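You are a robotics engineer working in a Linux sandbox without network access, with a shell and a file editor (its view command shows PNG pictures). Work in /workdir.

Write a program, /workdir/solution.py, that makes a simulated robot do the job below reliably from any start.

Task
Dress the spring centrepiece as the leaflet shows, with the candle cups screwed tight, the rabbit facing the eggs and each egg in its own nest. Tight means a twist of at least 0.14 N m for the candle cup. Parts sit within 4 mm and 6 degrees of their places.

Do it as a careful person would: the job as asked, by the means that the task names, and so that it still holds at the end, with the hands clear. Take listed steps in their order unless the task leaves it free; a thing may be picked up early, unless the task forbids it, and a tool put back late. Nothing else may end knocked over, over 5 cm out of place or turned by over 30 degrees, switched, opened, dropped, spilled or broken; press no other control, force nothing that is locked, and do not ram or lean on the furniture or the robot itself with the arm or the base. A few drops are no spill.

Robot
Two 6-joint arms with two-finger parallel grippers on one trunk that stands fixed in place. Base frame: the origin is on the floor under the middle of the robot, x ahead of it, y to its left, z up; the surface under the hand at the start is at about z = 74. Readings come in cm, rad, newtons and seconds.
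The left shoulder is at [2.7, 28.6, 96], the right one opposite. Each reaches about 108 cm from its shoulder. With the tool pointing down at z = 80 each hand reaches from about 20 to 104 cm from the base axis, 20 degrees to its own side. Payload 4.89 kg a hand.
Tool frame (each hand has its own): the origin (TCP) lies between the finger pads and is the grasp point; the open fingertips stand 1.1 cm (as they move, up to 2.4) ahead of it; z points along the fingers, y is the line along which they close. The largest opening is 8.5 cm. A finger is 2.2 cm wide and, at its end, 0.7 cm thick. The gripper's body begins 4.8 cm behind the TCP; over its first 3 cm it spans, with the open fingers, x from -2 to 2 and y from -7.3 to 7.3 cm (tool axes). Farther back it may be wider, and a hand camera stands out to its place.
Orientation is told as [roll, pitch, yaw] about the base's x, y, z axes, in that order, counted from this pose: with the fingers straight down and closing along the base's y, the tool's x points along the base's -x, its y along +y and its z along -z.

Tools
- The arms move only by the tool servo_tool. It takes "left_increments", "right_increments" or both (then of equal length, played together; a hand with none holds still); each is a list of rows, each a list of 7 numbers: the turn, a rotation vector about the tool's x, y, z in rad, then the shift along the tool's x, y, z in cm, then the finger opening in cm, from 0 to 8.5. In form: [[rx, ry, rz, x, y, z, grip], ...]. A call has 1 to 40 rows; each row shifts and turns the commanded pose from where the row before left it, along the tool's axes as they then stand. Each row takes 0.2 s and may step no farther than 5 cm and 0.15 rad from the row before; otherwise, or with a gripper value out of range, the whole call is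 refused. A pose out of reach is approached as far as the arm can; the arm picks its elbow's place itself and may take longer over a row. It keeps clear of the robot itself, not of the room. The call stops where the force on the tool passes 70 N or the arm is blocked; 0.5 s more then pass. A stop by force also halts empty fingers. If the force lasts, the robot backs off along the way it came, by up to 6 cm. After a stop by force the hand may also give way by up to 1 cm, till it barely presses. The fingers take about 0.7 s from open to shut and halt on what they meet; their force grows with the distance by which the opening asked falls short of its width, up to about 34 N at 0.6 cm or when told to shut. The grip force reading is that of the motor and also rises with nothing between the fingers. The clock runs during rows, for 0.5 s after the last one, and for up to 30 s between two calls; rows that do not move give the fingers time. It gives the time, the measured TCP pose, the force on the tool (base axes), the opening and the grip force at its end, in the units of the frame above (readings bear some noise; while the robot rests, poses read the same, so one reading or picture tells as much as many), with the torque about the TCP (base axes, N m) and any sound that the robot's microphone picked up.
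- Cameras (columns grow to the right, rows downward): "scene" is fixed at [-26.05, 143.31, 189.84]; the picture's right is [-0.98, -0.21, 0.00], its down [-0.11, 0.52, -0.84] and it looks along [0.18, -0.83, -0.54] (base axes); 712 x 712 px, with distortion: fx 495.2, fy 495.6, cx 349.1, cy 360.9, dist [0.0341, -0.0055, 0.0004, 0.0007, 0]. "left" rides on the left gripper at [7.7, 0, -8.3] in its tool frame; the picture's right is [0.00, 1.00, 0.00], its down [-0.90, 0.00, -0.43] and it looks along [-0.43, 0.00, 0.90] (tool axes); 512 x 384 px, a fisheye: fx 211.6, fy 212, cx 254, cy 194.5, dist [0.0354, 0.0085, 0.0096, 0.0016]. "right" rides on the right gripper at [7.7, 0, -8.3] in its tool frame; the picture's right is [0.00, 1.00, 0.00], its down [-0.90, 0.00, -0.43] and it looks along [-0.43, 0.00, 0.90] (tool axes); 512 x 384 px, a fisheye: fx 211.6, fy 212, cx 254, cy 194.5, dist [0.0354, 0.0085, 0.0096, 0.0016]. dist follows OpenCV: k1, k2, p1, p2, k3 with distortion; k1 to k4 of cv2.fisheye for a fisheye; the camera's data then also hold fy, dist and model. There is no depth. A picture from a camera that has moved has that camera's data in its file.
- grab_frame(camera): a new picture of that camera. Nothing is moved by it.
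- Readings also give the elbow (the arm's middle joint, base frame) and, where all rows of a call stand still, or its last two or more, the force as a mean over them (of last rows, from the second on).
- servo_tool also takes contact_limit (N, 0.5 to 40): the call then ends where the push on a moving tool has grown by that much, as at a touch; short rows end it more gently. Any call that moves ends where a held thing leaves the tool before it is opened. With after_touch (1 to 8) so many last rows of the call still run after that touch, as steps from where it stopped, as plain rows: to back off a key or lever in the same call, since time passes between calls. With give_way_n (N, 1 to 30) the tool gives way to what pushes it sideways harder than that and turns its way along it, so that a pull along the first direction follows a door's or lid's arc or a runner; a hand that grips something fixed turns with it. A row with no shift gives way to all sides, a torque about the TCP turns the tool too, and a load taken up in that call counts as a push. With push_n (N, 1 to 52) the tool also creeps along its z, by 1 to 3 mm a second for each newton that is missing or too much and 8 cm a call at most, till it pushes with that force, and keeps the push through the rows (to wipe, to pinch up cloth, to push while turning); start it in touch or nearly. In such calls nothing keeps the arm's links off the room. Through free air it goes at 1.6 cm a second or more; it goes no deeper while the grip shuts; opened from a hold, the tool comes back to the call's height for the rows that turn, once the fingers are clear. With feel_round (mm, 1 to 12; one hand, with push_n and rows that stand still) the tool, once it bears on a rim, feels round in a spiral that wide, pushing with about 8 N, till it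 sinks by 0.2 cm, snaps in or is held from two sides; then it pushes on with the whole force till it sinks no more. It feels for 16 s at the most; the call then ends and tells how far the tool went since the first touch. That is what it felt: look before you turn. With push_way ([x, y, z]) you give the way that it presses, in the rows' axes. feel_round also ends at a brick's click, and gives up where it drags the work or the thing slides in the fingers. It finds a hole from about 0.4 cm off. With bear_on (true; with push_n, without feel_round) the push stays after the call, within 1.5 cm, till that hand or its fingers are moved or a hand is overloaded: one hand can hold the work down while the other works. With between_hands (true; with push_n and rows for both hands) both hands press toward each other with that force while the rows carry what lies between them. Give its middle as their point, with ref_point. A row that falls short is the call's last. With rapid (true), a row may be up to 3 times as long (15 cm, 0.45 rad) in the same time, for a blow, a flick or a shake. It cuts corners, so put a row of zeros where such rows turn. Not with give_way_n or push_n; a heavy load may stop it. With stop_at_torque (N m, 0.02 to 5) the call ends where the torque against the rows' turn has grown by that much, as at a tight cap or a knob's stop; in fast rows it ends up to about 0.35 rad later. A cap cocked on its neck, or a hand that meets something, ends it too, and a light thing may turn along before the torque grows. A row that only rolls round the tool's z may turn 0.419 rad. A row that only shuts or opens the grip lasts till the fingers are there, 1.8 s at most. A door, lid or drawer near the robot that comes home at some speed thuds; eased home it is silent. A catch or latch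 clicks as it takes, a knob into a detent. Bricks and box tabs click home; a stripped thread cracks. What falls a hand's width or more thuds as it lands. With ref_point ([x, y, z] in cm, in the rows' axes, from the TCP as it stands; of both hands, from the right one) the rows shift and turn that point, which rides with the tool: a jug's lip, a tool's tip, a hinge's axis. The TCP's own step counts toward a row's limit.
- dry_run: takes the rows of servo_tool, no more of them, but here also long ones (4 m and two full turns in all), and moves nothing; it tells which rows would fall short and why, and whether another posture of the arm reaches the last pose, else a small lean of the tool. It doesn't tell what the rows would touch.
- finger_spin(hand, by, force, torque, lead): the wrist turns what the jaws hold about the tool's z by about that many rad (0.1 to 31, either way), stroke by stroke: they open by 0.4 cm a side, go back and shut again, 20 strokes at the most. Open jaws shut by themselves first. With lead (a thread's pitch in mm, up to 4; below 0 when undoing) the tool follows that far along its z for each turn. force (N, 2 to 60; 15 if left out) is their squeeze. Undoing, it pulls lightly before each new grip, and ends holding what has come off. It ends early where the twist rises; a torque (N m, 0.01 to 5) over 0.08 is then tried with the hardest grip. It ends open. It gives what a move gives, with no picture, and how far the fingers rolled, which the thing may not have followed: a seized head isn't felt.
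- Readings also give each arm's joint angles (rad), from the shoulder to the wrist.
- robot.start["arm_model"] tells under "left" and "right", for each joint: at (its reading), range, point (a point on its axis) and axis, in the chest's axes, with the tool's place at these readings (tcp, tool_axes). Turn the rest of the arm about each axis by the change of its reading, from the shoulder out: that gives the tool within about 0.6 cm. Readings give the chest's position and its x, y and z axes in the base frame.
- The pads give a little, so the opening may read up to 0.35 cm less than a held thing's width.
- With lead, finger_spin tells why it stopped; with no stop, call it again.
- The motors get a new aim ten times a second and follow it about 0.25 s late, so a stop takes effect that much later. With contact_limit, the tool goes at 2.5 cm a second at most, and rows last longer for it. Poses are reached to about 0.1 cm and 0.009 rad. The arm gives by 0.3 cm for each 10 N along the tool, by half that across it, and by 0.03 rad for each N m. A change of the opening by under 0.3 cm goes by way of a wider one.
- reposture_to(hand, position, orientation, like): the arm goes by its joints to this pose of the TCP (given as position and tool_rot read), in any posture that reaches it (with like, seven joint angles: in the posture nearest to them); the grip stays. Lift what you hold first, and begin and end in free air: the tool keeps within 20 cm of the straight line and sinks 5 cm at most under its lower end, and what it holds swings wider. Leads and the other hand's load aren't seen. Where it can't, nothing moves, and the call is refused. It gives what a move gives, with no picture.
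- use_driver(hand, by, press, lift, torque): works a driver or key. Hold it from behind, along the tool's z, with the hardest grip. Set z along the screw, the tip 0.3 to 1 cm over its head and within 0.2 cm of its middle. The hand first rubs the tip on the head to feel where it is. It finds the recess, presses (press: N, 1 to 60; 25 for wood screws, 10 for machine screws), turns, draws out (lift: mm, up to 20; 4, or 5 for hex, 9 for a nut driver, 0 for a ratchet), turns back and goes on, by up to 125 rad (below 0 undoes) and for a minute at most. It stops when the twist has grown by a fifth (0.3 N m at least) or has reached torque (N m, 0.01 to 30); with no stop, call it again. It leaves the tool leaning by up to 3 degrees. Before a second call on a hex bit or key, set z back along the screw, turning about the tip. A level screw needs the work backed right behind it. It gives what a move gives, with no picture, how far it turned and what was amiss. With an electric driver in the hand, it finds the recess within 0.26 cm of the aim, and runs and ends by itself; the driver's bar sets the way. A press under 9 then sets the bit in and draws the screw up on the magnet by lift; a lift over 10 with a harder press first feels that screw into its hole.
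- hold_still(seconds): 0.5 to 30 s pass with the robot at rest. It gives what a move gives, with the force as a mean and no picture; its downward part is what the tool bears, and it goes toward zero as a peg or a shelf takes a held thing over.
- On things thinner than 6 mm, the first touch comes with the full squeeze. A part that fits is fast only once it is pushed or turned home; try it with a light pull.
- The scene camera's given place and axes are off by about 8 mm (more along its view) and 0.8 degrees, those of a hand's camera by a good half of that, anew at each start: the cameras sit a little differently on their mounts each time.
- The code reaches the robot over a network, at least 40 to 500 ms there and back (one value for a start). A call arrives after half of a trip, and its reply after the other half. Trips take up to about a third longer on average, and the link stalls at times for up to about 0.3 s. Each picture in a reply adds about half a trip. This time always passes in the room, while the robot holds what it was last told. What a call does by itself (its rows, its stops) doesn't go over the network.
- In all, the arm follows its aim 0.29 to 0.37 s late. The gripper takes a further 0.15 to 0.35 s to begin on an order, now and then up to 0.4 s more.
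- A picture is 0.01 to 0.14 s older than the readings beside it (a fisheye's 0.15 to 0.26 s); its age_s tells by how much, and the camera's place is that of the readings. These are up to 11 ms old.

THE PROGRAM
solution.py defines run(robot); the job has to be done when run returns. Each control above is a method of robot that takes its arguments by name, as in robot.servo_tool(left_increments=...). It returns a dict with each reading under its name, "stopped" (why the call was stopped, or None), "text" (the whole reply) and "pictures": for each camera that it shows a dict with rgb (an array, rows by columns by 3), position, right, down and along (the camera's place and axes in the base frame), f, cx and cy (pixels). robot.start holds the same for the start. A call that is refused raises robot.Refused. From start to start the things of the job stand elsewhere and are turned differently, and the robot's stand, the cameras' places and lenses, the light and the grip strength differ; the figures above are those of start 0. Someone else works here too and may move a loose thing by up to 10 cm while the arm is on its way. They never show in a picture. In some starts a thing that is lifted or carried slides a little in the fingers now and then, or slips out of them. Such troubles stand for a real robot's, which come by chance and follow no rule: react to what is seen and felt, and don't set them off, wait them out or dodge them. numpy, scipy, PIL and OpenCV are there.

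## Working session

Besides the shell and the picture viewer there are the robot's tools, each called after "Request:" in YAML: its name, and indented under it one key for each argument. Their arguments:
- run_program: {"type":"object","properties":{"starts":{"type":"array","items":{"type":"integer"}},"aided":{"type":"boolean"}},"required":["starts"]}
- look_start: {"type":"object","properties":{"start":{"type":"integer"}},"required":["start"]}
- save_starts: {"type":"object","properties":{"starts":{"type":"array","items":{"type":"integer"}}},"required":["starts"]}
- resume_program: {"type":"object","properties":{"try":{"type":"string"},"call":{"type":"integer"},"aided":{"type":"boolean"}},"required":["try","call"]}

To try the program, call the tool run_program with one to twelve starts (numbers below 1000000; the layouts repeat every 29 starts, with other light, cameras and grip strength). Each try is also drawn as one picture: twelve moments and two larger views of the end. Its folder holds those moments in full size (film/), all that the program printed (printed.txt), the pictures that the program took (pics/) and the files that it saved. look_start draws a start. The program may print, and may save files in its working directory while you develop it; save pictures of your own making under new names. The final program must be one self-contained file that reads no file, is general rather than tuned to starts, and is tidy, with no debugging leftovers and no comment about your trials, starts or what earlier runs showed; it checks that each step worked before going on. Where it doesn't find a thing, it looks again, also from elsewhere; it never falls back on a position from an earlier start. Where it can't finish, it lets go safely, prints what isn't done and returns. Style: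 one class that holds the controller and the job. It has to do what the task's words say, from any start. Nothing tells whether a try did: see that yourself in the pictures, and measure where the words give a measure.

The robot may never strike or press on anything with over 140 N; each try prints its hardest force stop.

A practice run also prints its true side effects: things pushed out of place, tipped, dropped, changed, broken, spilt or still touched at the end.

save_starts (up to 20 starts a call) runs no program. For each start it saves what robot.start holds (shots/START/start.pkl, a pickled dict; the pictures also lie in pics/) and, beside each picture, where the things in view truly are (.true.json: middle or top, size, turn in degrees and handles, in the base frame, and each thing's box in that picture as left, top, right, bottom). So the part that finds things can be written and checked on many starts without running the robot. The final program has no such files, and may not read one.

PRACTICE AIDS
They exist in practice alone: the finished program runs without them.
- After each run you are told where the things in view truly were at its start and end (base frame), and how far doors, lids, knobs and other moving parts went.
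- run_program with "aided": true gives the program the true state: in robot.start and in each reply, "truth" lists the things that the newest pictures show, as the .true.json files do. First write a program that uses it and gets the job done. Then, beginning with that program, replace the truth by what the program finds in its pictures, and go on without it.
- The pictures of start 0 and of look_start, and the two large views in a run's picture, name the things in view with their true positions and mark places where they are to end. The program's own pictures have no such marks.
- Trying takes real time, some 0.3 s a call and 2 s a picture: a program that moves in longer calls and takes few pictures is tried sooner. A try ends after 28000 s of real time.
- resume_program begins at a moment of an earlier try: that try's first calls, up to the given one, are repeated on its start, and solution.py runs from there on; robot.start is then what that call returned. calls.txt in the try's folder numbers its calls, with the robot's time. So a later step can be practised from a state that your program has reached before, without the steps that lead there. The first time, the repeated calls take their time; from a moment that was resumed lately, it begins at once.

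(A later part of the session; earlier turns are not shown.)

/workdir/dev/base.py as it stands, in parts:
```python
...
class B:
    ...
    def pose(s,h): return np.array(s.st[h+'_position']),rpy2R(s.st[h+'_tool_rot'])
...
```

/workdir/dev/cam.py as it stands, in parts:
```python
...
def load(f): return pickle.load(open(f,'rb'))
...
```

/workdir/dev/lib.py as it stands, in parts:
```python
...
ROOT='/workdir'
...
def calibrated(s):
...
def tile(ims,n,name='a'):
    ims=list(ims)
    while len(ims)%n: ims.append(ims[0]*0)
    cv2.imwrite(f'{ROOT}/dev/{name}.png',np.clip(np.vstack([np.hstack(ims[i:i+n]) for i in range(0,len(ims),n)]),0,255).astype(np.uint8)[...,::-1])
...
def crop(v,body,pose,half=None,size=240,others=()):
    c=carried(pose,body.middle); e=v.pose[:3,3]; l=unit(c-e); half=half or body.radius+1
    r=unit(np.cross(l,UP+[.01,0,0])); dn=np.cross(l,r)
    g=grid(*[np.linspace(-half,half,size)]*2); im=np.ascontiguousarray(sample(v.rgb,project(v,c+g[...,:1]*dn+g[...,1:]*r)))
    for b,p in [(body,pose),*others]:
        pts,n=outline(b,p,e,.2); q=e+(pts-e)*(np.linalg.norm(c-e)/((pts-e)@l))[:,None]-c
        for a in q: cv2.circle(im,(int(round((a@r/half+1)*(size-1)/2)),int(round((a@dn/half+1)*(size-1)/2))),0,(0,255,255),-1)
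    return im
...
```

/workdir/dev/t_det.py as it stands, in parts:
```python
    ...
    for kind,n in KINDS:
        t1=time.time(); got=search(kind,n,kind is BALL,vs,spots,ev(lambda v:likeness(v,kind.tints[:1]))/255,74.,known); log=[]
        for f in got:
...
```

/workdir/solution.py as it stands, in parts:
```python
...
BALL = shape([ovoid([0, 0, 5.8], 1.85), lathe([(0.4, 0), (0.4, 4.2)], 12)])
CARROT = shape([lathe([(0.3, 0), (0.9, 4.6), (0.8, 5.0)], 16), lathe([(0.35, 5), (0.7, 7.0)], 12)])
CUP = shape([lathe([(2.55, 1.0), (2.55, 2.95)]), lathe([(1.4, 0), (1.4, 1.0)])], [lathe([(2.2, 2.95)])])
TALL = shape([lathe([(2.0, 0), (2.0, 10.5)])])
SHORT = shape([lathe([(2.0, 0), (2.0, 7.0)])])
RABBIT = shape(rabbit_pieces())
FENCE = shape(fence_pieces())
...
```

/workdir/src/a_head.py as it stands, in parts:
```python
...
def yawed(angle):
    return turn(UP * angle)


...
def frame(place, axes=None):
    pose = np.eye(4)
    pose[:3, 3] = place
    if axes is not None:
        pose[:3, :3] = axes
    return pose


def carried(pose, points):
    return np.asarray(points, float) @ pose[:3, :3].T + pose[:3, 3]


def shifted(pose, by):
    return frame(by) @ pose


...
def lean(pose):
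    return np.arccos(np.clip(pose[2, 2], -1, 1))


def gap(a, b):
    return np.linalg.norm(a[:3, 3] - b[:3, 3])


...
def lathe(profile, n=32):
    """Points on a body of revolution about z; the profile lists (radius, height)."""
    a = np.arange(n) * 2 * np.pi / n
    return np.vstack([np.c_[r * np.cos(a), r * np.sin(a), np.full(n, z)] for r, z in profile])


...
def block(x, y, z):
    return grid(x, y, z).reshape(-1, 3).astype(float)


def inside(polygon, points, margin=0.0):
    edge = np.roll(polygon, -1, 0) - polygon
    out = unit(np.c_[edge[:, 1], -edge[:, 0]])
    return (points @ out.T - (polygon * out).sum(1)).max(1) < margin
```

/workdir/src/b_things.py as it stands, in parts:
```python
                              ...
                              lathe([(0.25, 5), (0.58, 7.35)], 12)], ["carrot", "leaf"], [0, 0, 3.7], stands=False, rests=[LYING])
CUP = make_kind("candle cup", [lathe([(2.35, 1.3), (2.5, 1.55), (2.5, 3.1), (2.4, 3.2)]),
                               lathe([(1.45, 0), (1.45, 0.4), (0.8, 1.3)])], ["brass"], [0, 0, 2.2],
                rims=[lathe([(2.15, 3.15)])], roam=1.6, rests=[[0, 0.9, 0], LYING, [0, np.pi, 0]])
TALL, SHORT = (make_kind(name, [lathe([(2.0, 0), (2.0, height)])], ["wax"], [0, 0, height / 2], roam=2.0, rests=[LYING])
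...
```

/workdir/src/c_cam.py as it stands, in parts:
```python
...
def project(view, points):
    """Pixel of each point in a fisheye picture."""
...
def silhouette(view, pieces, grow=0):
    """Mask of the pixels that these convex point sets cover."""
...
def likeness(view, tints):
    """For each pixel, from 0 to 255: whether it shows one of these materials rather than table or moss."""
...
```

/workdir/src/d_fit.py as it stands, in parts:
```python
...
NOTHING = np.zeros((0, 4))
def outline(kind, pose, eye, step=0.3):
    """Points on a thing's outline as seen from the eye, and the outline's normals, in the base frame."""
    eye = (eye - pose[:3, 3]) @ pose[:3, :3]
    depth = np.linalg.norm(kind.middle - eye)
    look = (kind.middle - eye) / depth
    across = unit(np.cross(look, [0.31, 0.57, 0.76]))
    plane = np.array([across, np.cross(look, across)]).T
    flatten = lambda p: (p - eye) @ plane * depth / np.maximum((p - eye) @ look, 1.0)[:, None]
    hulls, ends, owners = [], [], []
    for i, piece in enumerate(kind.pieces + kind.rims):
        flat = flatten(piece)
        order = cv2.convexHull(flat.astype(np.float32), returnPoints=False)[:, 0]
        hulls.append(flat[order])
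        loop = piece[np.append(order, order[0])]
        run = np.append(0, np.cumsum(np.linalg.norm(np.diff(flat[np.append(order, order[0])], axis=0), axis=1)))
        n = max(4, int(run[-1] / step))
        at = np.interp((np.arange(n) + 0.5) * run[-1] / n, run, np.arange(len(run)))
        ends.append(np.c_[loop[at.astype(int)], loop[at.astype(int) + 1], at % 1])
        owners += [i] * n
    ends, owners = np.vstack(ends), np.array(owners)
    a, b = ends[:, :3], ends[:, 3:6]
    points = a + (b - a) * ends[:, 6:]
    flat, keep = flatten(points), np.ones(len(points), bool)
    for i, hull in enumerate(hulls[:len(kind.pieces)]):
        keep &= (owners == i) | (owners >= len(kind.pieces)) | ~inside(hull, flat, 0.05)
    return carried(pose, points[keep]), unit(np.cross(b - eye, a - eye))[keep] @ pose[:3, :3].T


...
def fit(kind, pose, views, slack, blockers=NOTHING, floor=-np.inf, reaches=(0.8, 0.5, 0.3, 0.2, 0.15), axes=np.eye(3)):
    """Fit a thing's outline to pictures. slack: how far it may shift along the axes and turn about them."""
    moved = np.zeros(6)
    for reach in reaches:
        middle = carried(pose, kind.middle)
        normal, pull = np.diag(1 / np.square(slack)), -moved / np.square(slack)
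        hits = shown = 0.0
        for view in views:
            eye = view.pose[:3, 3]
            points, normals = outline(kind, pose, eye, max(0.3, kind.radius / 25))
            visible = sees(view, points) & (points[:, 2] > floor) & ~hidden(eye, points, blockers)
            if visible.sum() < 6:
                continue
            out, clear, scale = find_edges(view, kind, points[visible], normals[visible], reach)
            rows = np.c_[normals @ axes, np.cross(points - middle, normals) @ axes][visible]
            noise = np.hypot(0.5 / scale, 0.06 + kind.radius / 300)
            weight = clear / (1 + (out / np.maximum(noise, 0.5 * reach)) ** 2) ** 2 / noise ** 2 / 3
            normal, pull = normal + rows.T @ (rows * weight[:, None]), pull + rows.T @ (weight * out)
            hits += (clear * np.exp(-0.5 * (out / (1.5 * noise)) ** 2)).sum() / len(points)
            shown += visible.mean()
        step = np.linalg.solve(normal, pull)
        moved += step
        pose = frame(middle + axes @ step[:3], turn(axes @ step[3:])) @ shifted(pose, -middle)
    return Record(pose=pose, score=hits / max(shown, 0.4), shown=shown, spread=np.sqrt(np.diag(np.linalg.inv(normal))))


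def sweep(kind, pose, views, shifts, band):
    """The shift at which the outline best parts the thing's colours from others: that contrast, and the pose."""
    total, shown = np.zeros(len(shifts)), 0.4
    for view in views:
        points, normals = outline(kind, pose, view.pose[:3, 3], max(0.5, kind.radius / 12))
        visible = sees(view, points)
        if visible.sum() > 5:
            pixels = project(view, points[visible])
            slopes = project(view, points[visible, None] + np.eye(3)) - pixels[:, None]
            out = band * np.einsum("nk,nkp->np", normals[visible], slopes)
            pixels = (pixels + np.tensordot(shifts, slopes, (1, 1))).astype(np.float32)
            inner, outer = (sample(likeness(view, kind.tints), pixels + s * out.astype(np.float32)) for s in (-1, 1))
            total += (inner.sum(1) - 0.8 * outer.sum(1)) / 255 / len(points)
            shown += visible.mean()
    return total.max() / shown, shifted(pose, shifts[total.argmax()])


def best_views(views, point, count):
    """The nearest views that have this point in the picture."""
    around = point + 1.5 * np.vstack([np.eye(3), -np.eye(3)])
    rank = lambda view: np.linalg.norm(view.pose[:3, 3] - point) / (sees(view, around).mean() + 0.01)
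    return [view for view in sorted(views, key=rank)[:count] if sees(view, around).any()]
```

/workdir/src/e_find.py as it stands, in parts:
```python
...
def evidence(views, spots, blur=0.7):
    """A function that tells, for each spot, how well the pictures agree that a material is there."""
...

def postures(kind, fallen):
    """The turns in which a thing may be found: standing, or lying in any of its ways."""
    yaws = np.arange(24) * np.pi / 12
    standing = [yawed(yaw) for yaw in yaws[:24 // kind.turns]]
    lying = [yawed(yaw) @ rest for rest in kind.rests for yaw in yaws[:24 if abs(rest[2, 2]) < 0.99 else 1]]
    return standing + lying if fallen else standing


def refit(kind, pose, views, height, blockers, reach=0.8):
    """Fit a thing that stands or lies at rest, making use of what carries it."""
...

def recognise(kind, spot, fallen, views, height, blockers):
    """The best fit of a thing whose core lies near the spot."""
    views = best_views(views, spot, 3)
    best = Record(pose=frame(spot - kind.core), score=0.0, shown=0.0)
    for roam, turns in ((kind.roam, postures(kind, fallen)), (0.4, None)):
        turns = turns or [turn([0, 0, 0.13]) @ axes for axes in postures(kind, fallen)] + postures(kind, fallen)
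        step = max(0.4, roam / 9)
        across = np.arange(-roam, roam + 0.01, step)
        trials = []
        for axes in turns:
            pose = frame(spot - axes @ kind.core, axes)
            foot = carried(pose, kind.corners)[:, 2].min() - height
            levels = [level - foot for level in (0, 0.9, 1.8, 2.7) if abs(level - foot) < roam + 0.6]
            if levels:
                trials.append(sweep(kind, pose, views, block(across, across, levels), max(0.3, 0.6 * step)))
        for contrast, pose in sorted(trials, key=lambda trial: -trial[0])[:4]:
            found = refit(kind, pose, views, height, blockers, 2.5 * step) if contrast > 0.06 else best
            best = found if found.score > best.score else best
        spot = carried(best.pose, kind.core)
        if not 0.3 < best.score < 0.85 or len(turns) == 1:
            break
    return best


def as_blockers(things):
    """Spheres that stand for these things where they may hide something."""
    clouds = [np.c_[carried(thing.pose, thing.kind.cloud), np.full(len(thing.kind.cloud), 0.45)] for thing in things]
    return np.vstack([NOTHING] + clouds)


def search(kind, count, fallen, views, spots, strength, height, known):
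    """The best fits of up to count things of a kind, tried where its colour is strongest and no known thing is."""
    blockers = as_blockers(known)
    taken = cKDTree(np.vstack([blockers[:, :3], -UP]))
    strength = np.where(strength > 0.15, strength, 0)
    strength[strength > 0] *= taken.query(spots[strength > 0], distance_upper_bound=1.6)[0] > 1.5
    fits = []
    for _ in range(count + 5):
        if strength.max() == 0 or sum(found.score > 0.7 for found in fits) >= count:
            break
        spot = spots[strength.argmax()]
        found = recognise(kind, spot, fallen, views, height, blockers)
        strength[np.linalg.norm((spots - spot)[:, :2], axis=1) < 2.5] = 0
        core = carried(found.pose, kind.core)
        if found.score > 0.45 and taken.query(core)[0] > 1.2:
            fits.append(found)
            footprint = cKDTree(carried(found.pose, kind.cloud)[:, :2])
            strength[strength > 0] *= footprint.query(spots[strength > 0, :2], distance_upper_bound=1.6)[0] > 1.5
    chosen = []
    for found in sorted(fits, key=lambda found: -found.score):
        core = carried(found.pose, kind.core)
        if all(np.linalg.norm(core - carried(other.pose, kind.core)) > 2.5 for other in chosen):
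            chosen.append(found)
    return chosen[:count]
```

View /workdir/dev/a.png

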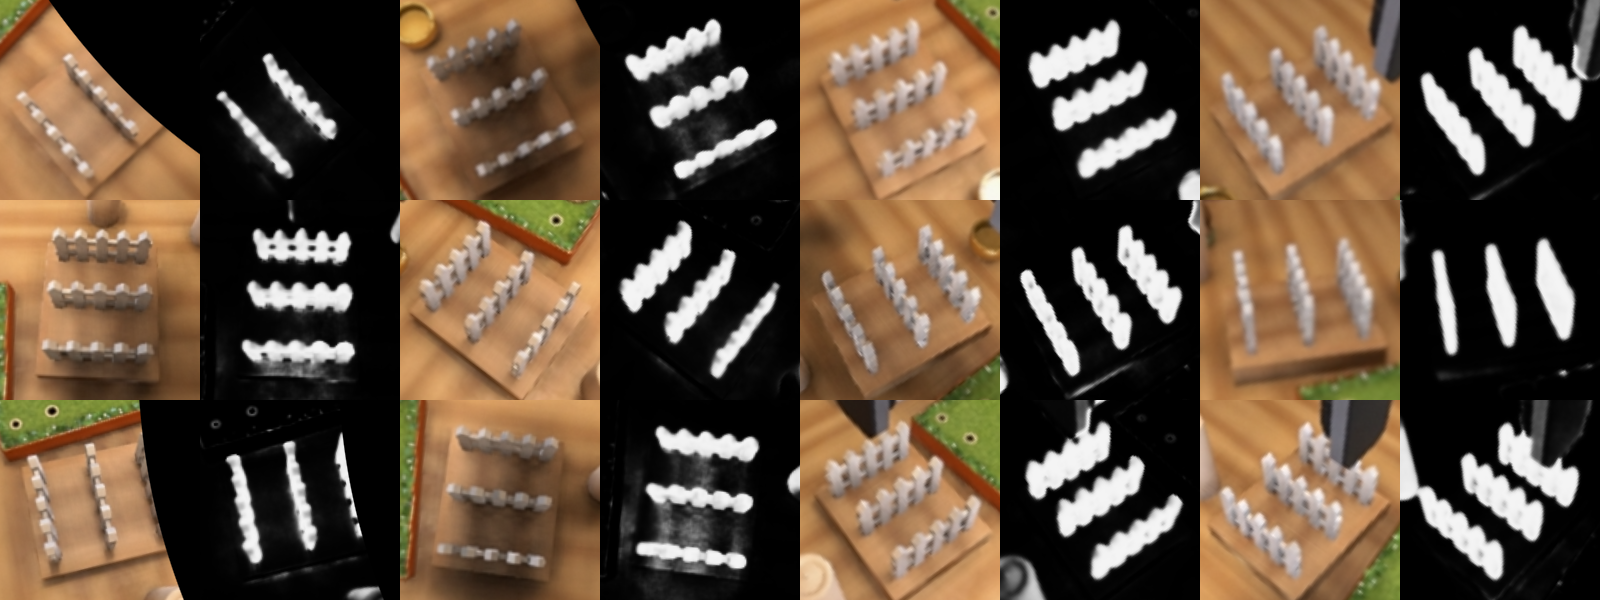

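```bash
cd /workdir && python - <<'P'
s=open('src/e_find.py').read()
s=s.replace('''def postures(kind''','''def over_table(view, table, leaflet):
    """Mask of the pixels that show the table top or what is on it, without the leaflet."""
    if "table" not in view.maps:
        corners = block(*np.transpose(table)[:2], table[0][2:])[[0, 1, 3, 2, 0]]
        border = np.vstack([np.linspace(a, b, 40) for a, b in zip(corners, corners[1:])])
        mask = cv2.fillPoly(np.zeros_like(view.free), [np.round(project(view, border)).astype(np.int32)], 1)
        view.maps["table"] = mask * view.free * ~silhouette(view, [carried(leaflet, p) for p in LEAFLET.pieces], 3)
    return view.maps["table"]


def postures(kind''')
open('src/e_find.py','w').write(s)
P
sed -i 's/ev(lambda v:likeness(v,kind.tints\[:1\]))/ev(lambda v:likeness(v,kind.tints[:1])*over_table(v,(lo,hi),known[0].pose))/' dev/t_det.py
export OMP_NUM_THREADS=1 OPENBLAS_NUM_THREADS=1; (python dev/t_det.py 0 1 2 3 4 5 6 > /tmp/a.txt 2>&1 & python dev/t_det.py 7 8 9 10 11 12 > /tmp/b.txt 2>&1; wait); cat /tmp/a.txt /tmp/b.txt; python -c "
import cv2,numpy as np
cv2.imwrite('dev/a.png',np.vstack([cv2.imread('dev/a.png'),cv2.imread('dev/b.png')]))"
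```

```text
0 36s carrot 0.80(0.34) 0.77(0.34) 1s | boxwood ball 0.88(2.54) 12s | fence  10s | rabbit  4s | candle cup 0.57(0.21) 0.52(0.40) 2s
1 30s carrot 0.82(0.32) 1s | boxwood ball  13s | fence 0.45(21.16) 7s | spool 0.48(22.82) 1s | candle cup 0.61(0.09) 0.60(0.07) 2s
2 31s boxwood ball  8s | fence  11s | rabbit  4s | candle cup 0.63(0.09) 0.63(0.00) 1s
3 36s carrot 0.76(0.31) 1s | boxwood ball  11s | fence  12s | rabbit  5s | spool 0.62(22.52) 1s | candle cup 0.61(0.08) 0.55(0.14) 2s
4 34s carrot 0.81(0.51) 0.76(0.38) 0.70(0.38) 1s | boxwood ball 0.82(0.38) 13s | fence  8s | rabbit  4s | spool 0.62(20.56) 1s | candle cup 0.64(0.02) 0.59(0.04) 2s
5 37s boxwood ball  13s | fence  13s | rabbit  4s | spool 0.63(22.71) 1s | candle cup 0.56(0.83) 0.56(0.43) 1s
6 32s carrot 0.76(0.34) 1s | boxwood ball  10s | fence  10s | rabbit  4s | spool 0.63(24.84) 1s | candle cup 0.65(0.19) 0.59(0.05) 1s
7 28s boxwood ball 0.78(0.39) 0.78(0.33) 12s | rabbit  5s | short candle 0.51(21.00) 1s | spool MISS  1s | candle cup 0.60(0.03) 0.59(0.51) 1s
8 35s carrot 0.78(0.36) 0.76(0.31) 0.68(0.32) 2s | boxwood ball 0.87(0.37) 0.87(0.45) 12s | fence  11s | rabbit  5s | candle cup 0.60(0.45) 0.58(0.18) 2s
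9 32s boxwood ball 0.88(2.67) 10s | fence  10s | rabbit  4s | spool 0.46(16.05) 1s | candle cup 0.63(0.06) 0.59(0.16) 2s
10 30s carrot 0.84(0.36) 1s | boxwood ball  9s | fence  8s | rabbit  5s | candle cup 0.62(0.03) 0.60(0.43) 1s
11 33s boxwood ball  10s | fence  10s | rabbit  5s | candle cup 0.58(0.12) 0.56(0.40) 2s
12 39s carrot 0.79(0.35) 1s | boxwood ball 0.85(0.40) 14s | fence  13s | rabbit  4s | candle cup 0.59(0.03) 0.57(0.08) 2s
```

View /workdir/dev/a.png

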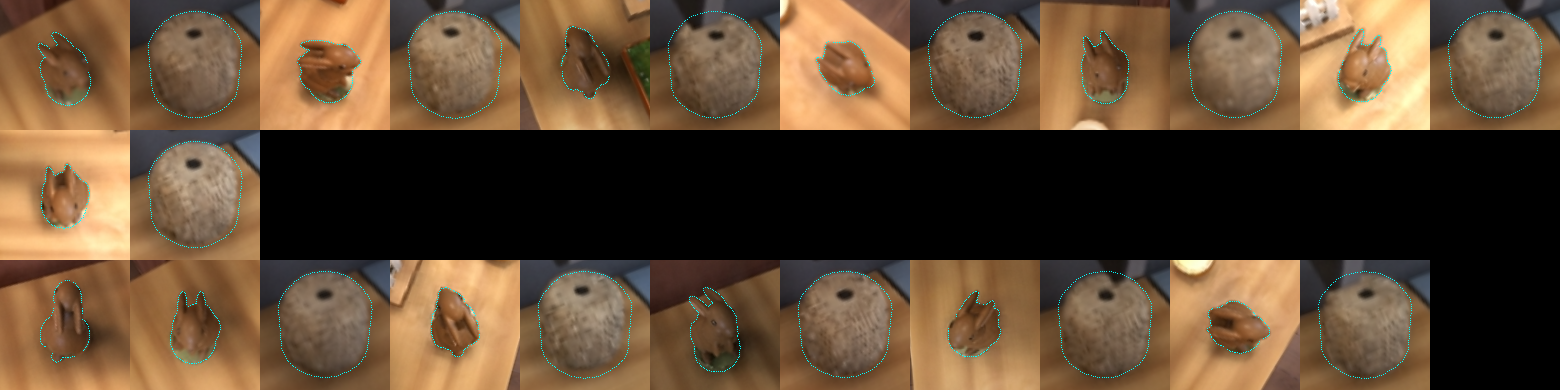

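```bash
cd /workdir && cat >> dev/lib.py <<'E'
KIND={k.name:k for k in [CARROT,BALL,*EGGS.values(),FENCE,RABBIT,TALL,SHORT,SPOOL,CUP,LEAFLET]}
def world(s):
    w=pickle.load(open(f'{ROOT}/dev/cache/world{s}.pkl','rb')); w['things']=[Record(kind=KIND[n],pose=p) for n,p in w['things']]; return w
E
cat > dev/t_a.py <<'E'
exec(open('/workdir/dev/lib.py').read())
ims=[]
for s,name in ((0,'ball'),(9,'ball'),(1,'fence'),(7,'candle')):
    vs,bed,T,m=calibrated(s); vs=[v for v in vs if v.tag=='survey']; W=world(s)['things']
    if name=='candle':
        for t in W: 
            if 'candle' in t.kind.name: print(t.kind.name,t.pose[:3,3])
        L=pickle.load(open('/workdir/dev/cache/labels.pkl','rb')); print([(n,p[:3,3]) for n,p in L[7]])
        p=[p for n,p in L[7] if 'short' in n.lower()][0]; print(refit(SHORT,p,best_views(vs,p[:3,3]+[0,0,3],3),74,NOTHING).score)
        for v in best_views(vs,p[:3,3]+[0,0,3],3): ims.append(crop(v,SHORT,p,8))
        continue
    for t in T:
        if name in t['name']:
            c=np.array(t['centre']); k=min([w for w in W if name in w.kind.name],key=lambda w:np.linalg.norm(carried(w.pose,w.kind.middle)-c))
            if np.linalg.norm(carried(k.pose,k.kind.middle)-c)>1:
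                print(s,t,k.pose[:3,3],np.degrees(lean(k.pose)))
                p=k.pose if name=='ball' else frame(c-[0,0,3.7],yawed(np.radians(t['yaw']+90)))
                if name=='fence': print(refit(FENCE,p,best_views(vs,c,3),74,NOTHING).score,[w.pose[:3,3] for w in W if w.kind is FENCE])
                for v in best_views(vs,c,3): ims.append(crop(v,k.kind,p,8))
tile(ims,6)
E
python dev/t_a.py
```

```text
0 {'name': 'boxwood ball', 'centre': [99.7, -47.8, 75.8], 'size': [3.6, 3.6, 7.6], 'yaw': 0.0, 'tilt': 90, 'foot_top_z': [74.0, 77.6]} [ 96.04 -48.82  80.14] 139.43293967162825
9 {'name': 'boxwood ball', 'centre': [82.7, -43.8, 75.8], 'size': [3.6, 3.6, 7.6], 'yaw': -5.0, 'tilt': 90, 'foot_top_z': [74.0, 77.6]} [ 78.8  -44.58  80.2 ] 137.9622347585502
1 {'name': 'picket fence', 'centre': [61.9, 34.1, 78.7], 'size': [10.0, 0.8, 7.4], 'yaw': -83.0, 'tilt': 0, 'foot_top_z': [75.0, 82.4]} [67.34 34.73 74.98] 0.3289484085470498
0.887380118579228 [array([72.85, 35.37, 75.03]), array([67.34, 34.73, 74.98]), array([ 87.66, -47.59,  74.09])]
tall candle [82.51 18.64 74.  ]
short candle [101.02 -59.72  74.  ]
candle cup [52.34  9.41 74.  ]
candle cup [53.25 -4.08 74.  ]
[('cup', array([52.32,  9.41, 74.  ])), ('cup', array([53.27, -4.59, 74.  ])), ('tall', array([82.51, 18.64, 74.  ])), ('short', array([84.17,  4.43, 74.  ])), ('rabbit', array([75.33, 42.75, 74.  ]))]
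0.7290850614147821
```

View /workdir/dev/a.png

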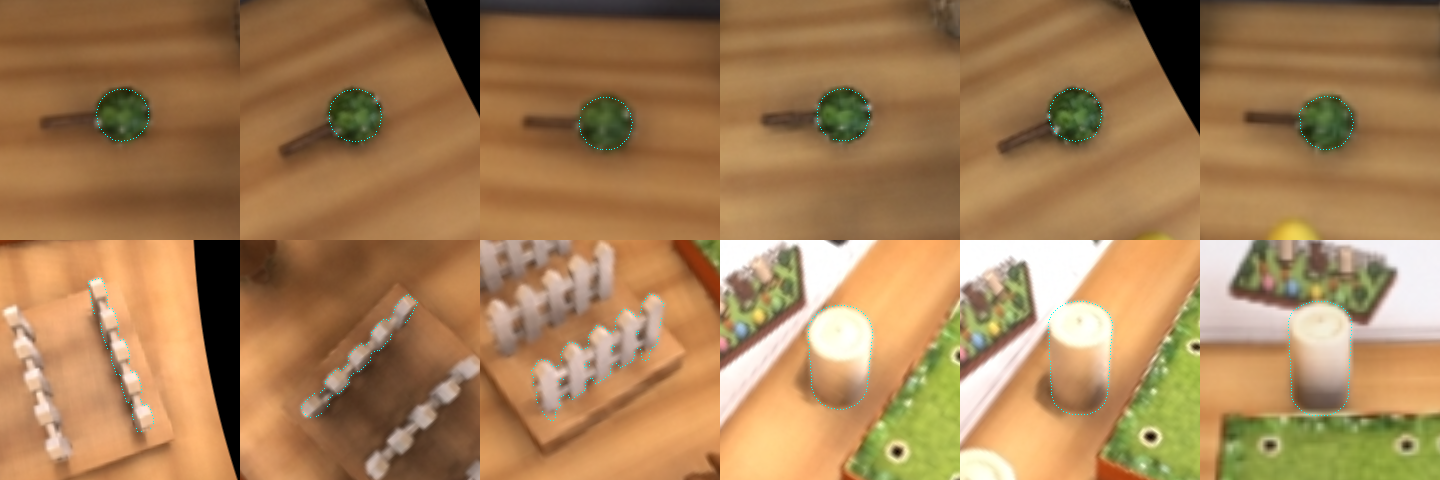

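```bash
cd /workdir && python - <<'P'
s=open('src/d_fit.py').read()
s=s.replace("        hits = shown = 0.0\n","        hits = shown = merit = 0.0\n")
s=s.replace("""            hits += (clear * np.exp(-0.5 * (out / (1.5 * noise)) ** 2)).sum() / len(points)
            shown += visible.mean()
""","""            matched = clear * np.exp(-0.5 * (out / (1.5 * noise)) ** 2)
            hits, shown = hits + matched.sum() / len(points), shown + visible.mean()
            merit += (matched - 0.3).sum()
""")
s=s.replace("return Record(pose=pose, score=hits / max(shown, 0.4), shown=shown, spread=np.sqrt(np.diag(np.linalg.inv(normal))))",
"return Record(pose=pose, score=hits / max(shown, 0.4), shown=shown, merit=merit,\n                  spread=np.sqrt(np.diag(np.linalg.inv(normal))))")
s=s.replace("""    total, shown = np.zeros(len(shifts)), 0.4
""","""    total = np.zeros(len(shifts))
""").replace("""/ 255 / len(points)
            shown += visible.mean()
    return total.max() / shown, shifted""","""/ 255
    return total.max(), shifted""")
open('src/d_fit.py','w').write(s)
s=open('src/e_find.py').read()
i=s.index('def recognise'); j=s.index('def as_blockers')
s=s[:i]+'''def recognise(kind, spot, fallen, views, height, blockers):
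    """The best fit of a thing whose core lies near the spot: first roughly, then about the core that was found."""
    views = best_views(views, spot, 3)
    best = Record(pose=frame(spot - kind.core), score=0.0, shown=0.0, merit=0.0)
    for roam, offset in ((kind.roam, 0.0), (0.4, 0.13)):
        step = max(0.4, roam / 7)
        across = np.arange(-roam, roam + 0.01, step)
        trials = []
        for axes in yawed(offset) @ postures(kind, fallen):
            pose = frame(spot - axes @ kind.core, axes)
            foot = carried(pose, kind.corners)[:, 2].min() - height
            levels = [level - foot for level in (0, 0.9, 1.8, 2.7) if abs(level - foot) < roam + 0.6]
            if levels:
                trials.append(sweep(kind, pose, views, block(across, across, levels), max(0.3, 0.6 * step)))
        for contrast, pose in sorted(trials, key=lambda trial: -trial[0])[:3]:
            found = refit(kind, pose, views, height, blockers, 2.5 * step) if contrast > 2 else best
            best = found if found.merit > best.merit else best
        spot = carried(best.pose, kind.core)
        if not 0.3 < best.score < 0.78 or len(trials) == 1:
            break
    return best


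'''+s[j:]
s=s.replace("range(count + 5)","range(count + 8)")
open('src/e_find.py','w').write(s)
P
sed -i 's/^KINDS=.*/KINDS=[(SPOOL,1),(CARROT,4),(BALL,4),*[(e,1) for e in EGGS.values()],(FENCE,3),(RABBIT,1),(TALL,1),(SHORT,1),(CUP,2)]/' dev/t_det.py
cat > dev/det.sh <<'E'
export OMP_NUM_THREADS=1 OPENBLAS_NUM_THREADS=1; cd /workdir; (python dev/t_det.py 0 1 2 3 4 5 6 > /tmp/a.txt 2>&1 & python dev/t_det.py 7 8 9 10 11 12 > /tmp/b.txt 2>&1; wait); cat /tmp/a.txt /tmp/b.txt
E
sh dev/det.sh
```

```text
0 25s carrot 0.80(0.34) 0.77(0.34) 1s | boxwood ball  7s | fence  6s | tall candle 0.70(0.87) 1s | candle cup 0.57(0.21) 0.52(0.40) 2s
1 22s spool 0.49(22.83) 1s | carrot 0.82(0.32) 1s | boxwood ball  5s | fence MISS  7s | candle cup 0.61(0.09) 0.60(0.07) 2s
2 25s boxwood ball  6s | fence  8s | candle cup 0.63(0.00) 2s
3 24s spool 0.62(22.52) 1s | boxwood ball  5s | fence  7s | candle cup 0.61(0.08) 0.55(0.14) 2s
4 31s spool 0.62(20.56) 1s | carrot 0.81(0.51) 0.76(0.58) 0.76(0.38) 0.70(0.38) 1s | boxwood ball 0.82(0.39) 8s | fence  6s | rabbit  9s | candle cup 0.64(0.02) 0.59(0.04) 2s
5 25s spool 0.63(22.71) 1s | boxwood ball  5s | fence  8s | candle cup 0.56(0.83) 0.56(0.43) 2s
6 21s spool 0.63(24.84) 1s | carrot 0.76(0.34) 1s | boxwood ball  6s | fence  5s | candle cup 0.65(0.19) 0.59(0.05) 2s
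7 25s spool 0.63(19.40) 1s | boxwood ball 0.79(0.58) 0.78(0.33) 8s | candle cup 0.60(0.03) 0.59(0.51) 2s
8 23s carrot 0.78(0.36) 0.76(0.31) 0.68(0.32) 2s | boxwood ball 0.87(0.37) 7s | fence  6s | candle cup 0.60(0.45) 0.58(0.18) 2s
9 23s spool 0.46(16.05) 1s | boxwood ball  6s | fence  7s | candle cup 0.63(0.06) 0.59(0.16) 2s
10 27s carrot 0.84(0.36) 1s | boxwood ball  6s | fence  8s | candle cup 0.62(0.03) 0.60(0.43) 2s
11 20s boxwood ball  6s | fence  5s | candle cup 0.58(0.12) 0.56(0.40) 2s
12 27s carrot 0.79(0.35) 1s | boxwood ball 0.85(0.44) 9s | fence  8s | candle cup 0.59(0.03) 0.57(0.08) 2s
```

```bash
cd /workdir && cat > dev/t_a.py <<'E'
exec(open('/workdir/dev/lib.py').read())
ims=[]
L=pickle.load(open('/workdir/dev/cache/labels.pkl','rb'))
for s in (5,7,8,10,0):
    vs,bed,T,m=calibrated(s); W=world(s)['things']
    for w in W:
        if w.kind is CUP:
            p=min([p for n,p in L[s] if n=='cup'],key=lambda p:gap(p,w.pose))
            if gap(p,w.pose)>.35:
                for v in best_views([v for v in vs if v.tag=='survey'],p[:3,3]+[0,0,2],3): ims.append(crop(v,CUP,w.pose,4.5,200))
                ims.append(crop(v,CUP,p,4.5,200))
s=4; vs,bed,T,m=calibrated(s); W=world(s)['things']; vs=[v for v in vs if v.tag=='survey']
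for w in W:
    if w.kind is CARROT:
        c=carried(w.pose,CARROT.middle); t=min(T,key=lambda t:np.linalg.norm(c-t['centre'])); print(c-t['centre'],np.degrees(lean(w.pose)),t['tilt'])
        for v in best_views(vs,c,2): ims.append(crop(v,CARROT,w.pose,5,200))
tile(ims,8)
s=1; vs,bed,T,m=calibrated(s); w=world(s); W=w['things']; vs=[v for v in vs if v.tag=='survey']; lo,hi=w['table']
spots=block(np.arange(lo[0],hi[0],.7),np.arange(lo[1],hi[1],.7),np.arange(1,7.5,1.)+74); q=carried(np.linalg.inv(bed),spots); l=carried(np.linalg.inv(W[0].pose),spots)
spots=spots[~((abs(q[:,0])<11)&(abs(q[:,1])<19))&~((l[:,0]>-1)&(abs(l[:,1])<22))]
st=evidence(vs,spots)(lambda v:likeness(v,['paint'])*over_table(v,(lo,hi),W[0].pose))/255
r0=recognise
def recognise(kind,spot,*a):
    f=r0(kind,spot,*a); print(spot,st[np.linalg.norm(spots-spot,axis=1).argmin()].round(2),f.pose[:3,3],round(f.score,2)); return f
search(FENCE,3,False,vs,spots,st,74,[k for k in W if k.kind not in (FENCE,RABBIT,TALL,SHORT,CUP)])
E
python dev/t_a.py
```

```text
[-0.01 -0.04 -0.51] 0.8768466770122382 0
[ 0.   -0.01 -0.58] 0.6189411844067254 0
[-0.01 -0.04 -0.38] 1.0749149362254775 0
[-0.01  0.01 -0.38] 0.03865099339208104 0
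[73.  35.2 79. ] 0.82 [72.85 35.37 75.03] 0.94
[59.7 51.3 78. ] 0.79 [59.7 51.3 73.5] 0.0
[ 89.1 -48.1  78. ] 0.72 [ 89.1 -48.1  73.5] 0.0
[ 85.6 -46.   81. ] 0.71 [ 85.6 -46.   76.5] 0.0
[67.4 34.5 80. ] 0.7 [67.34 34.73 74.98] 0.93
[ 91.2 -49.5  76. ] 0.68 [ 91.2 -49.5  71.5] 0.0
[74.4 38.7 75. ] 0.68 [72.85 35.37 74.99] 0.93
```

View /workdir/dev/a.png

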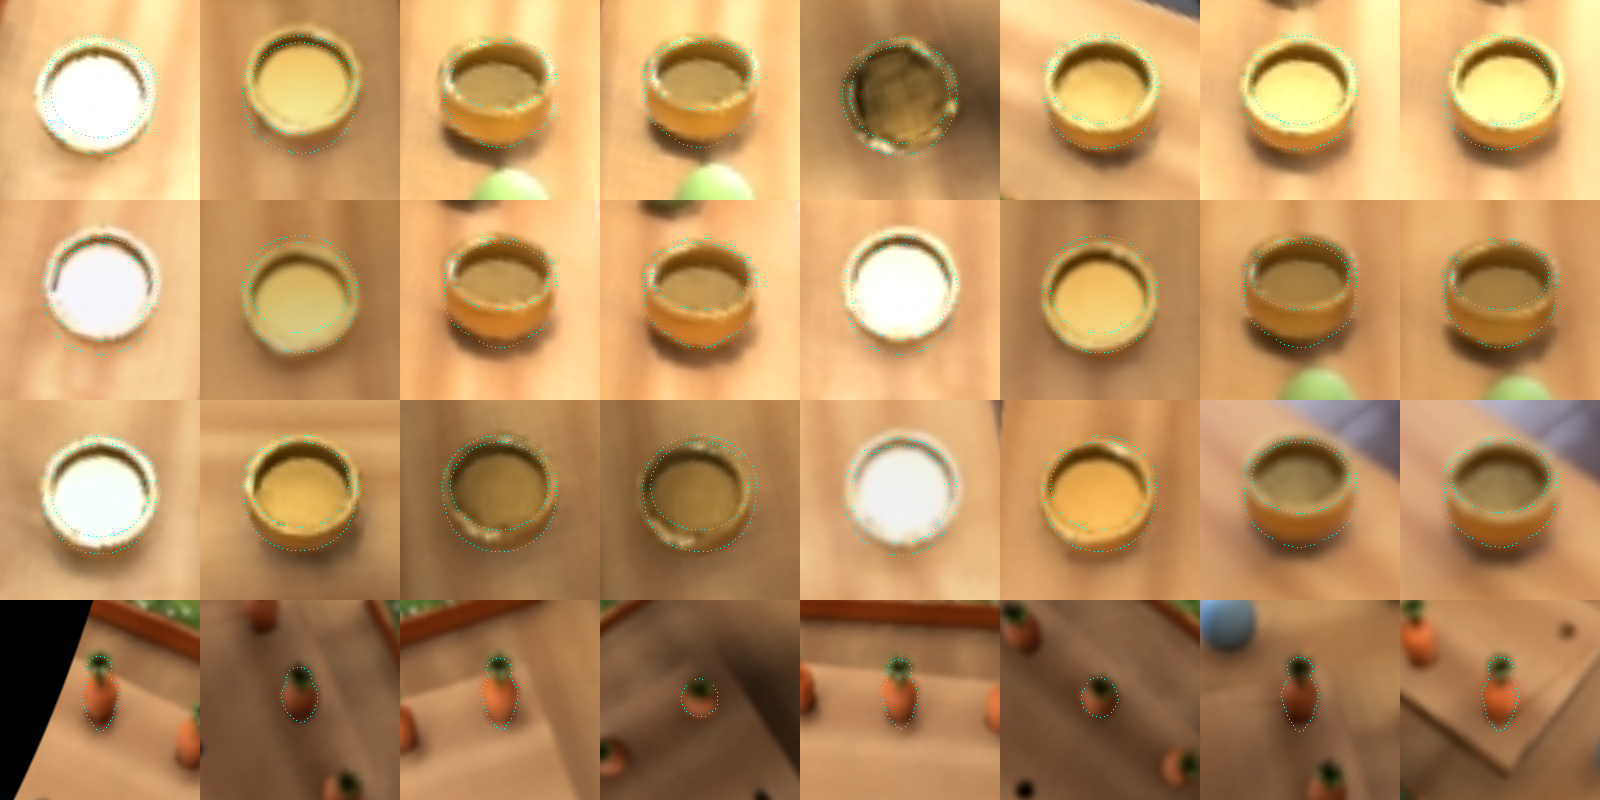

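```bash
cd /workdir && python - <<'P'
s=open('src/d_fit.py').read()
s=s.replace("""    return carried(pose, points[keep])""","""    if kind.rims:
        keep &= (owners < len(hulls) - 1) | inside(hulls[-2], flat, -0.12)
    return carried(pose, points[keep])""")
open('src/d_fit.py','w').write(s)
s=open('src/b_things.py').read()
s=s.replace("rims=[lathe([(2.15, 3.15)])]","rims=[lathe([ring]) for ring in ((2.48, 3.15), (2.13, 3.2), (2.13, 1.72))]")
open('src/b_things.py','w').write(s)
P
cat > dev/t_cup.py <<'E'
exec(open('/workdir/dev/lib.py').read())
L=pickle.load(open('/workdir/dev/cache/labels.pkl','rb'))
D=[]
for s in range(13):
    vs,bed,T,m=calibrated(s)
    for n,p in L[s]:
        if n=='cup':
            V=best_views(vs,p[:3,3]+[0,0,2],5)
            D.append([p,V])
    for v in vs:
        if not any(v is u for d in D for u in d[1]): v.rgb=v.tones=None
def mk(q):
    ro,zo,ri,zi,zf,zb,rb=q
    return Record(**{**vars(CUP),'pieces':[lathe([(rb,zb),(ro,zb+.25),(ro,zo)]),CUP.pieces[1]],'rims':[lathe([r]) for r in ((ro,zo),(ri,zi),(ri,zf))]})
S=[2,2,.01,.001,.001,.5]
q=np.array([2.48,3.15,2.13,3.2,1.72,1.3,2.35])
def multi(k,p,V):
    return max((fit(k,shifted(p,[a,b,0]),V,S,reaches=(.25,.2,.15)) for a in(-.35,0,.35) for b in (-.35,0,.35)),key=lambda f:f.merit)
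k=mk(q)
for d in D: d[0]=multi(k,d[0],d[1]).pose
def cost(q):
    k=mk(q); return np.mean([fit(k,p,V,S,reaches=(.2,.15)).score for p,V in D])
c=cost(q); print(c)
for it,h in enumerate((.1,.05,.04)):
    for i in range(len(q)):
        for sg in(1,-1):
            while True:
                r=q.copy(); r[i]+=sg*h; e=cost(r)
                if e>c+1e-4: q,c=r,e
                else: break
    k=mk(q)
    for d in D: d[0]=multi(k,d[0],d[1]).pose
    c=cost(q); print(q,c,flush=True)
rng=np.random.default_rng(0); E=[]
for p,V in D:
    st=shifted(p,[*rng.normal(0,.2,2),0])
    E.append([gap(fit(k,st,V[:1],S).pose,p),gap(multi(k,st,V[:1]).pose,p),gap(fit(k,st,V[:2],S).pose,p),gap(multi(k,st,V[:2]).pose,p),gap(multi(k,st,V[2:]).pose,p)])
print(np.sort(E,0).T)
E
OMP_NUM_THREADS=1 python dev/t_cup.py
```

```text
0.7041111240726488
[2.48 3.25 2.13 3.1  1.82 1.3  2.35] 0.7188604250766393
[2.53 3.2  2.13 3.1  1.77 1.35 2.4 ] 0.7248379106213226
[2.53 3.2  2.13 3.06 1.77 1.35 2.4 ] 0.7246475072117188
[[0.01 0.01 0.01 0.02 0.02 0.02 0.03 0.03 0.03 0.03 0.04 0.04 0.04 0.05 0.05 0.06 0.06 0.06 0.06 0.07 0.07 0.08 0.23 0.36 0.36 0.48]
 [0.01 0.02 0.02 0.02 0.02 0.02 0.02 0.02 0.03 0.03 0.03 0.03 0.03 0.04 0.04 0.04 0.05 0.05 0.05 0.06 0.07 0.09 0.1  0.1  0.1  0.41]
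 [0.   0.01 0.01 0.01 0.01 0.02 0.02 0.03 0.03 0.03 0.03 0.03 0.03 0.04 0.04 0.04 0.04 0.04 0.04 0.04 0.04 0.06 0.09 0.25 0.39 0.41]
 [0.   0.01 0.01 0.01 0.02 0.02 0.02 0.02 0.02 0.02 0.02 0.03 0.03 0.03 0.03 0.04 0.04 0.04 0.04 0.05 0.05 0.05 0.06 0.06 0.07 0.09]
 [0.   0.01 0.01 0.01 0.01 0.01 0.02 0.02 0.02 0.02 0.02 0.02 0.03 0.03 0.04 0.04 0.04 0.04 0.04 0.05 0.05 0.05 0.06 0.06 0.08 0.26]]
```

```bash
cd /workdir && python - <<'P'
import json,glob
B=set()
for s in range(29):
    for f in glob.glob(f'shots/{s}/pics/*.true.json'):
        t=json.load(open(f)); t=t['things'] if isinstance(t,dict) else t
        for x in t:
            if x['tilt']!=(90 if 'ball' in x['name'] else 0): B.add((s,x['name'],x['centre'][2],x['tilt'],tuple(x['foot_top_z'])))
for b in sorted(B): print(b)
s=open('src/b_things.py').read()
s=s.replace("rims=[lathe([ring]) for ring in ((2.48, 3.15), (2.13, 3.2), (2.13, 1.72))]","rims=[lathe([ring]) for ring in ((2.53, 3.2), (2.13, 3.1), (2.13, 1.77))]")
s=s.replace("lathe([(2.35, 1.3), (2.5, 1.55), (2.5, 3.1), (2.4, 3.2)])","lathe([(2.4, 1.35), (2.53, 1.6), (2.53, 3.2)])")
open('src/b_things.py','w').write(s)
P
```

```text
(0, 'boxwood ball', 76.4, 105, (73.3, 79.4))
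(2, 'boxwood ball', 78.6, 0, (74.8, 82.4))
(3, 'boxwood ball', 76.4, 104, (73.8, 79.0))
(7, 'boxwood ball', 76.6, 110, (73.2, 79.9))
(7, 'boxwood ball', 78.6, 0, (74.8, 82.4))
(12, 'boxwood ball', 77.2, 136, (73.0, 81.5))
(13, 'boxwood ball', 77.2, 136, (73.0, 81.5))
(22, 'boxwood ball', 78.6, 5, (74.6, 82.6))
(25, 'boxwood ball', 78.6, 0, (74.8, 82.4))
(28, 'boxwood ball', 76.3, 102, (73.3, 79.2))
(28, 'boxwood ball', 76.9, 44, (72.7, 81.2))
```

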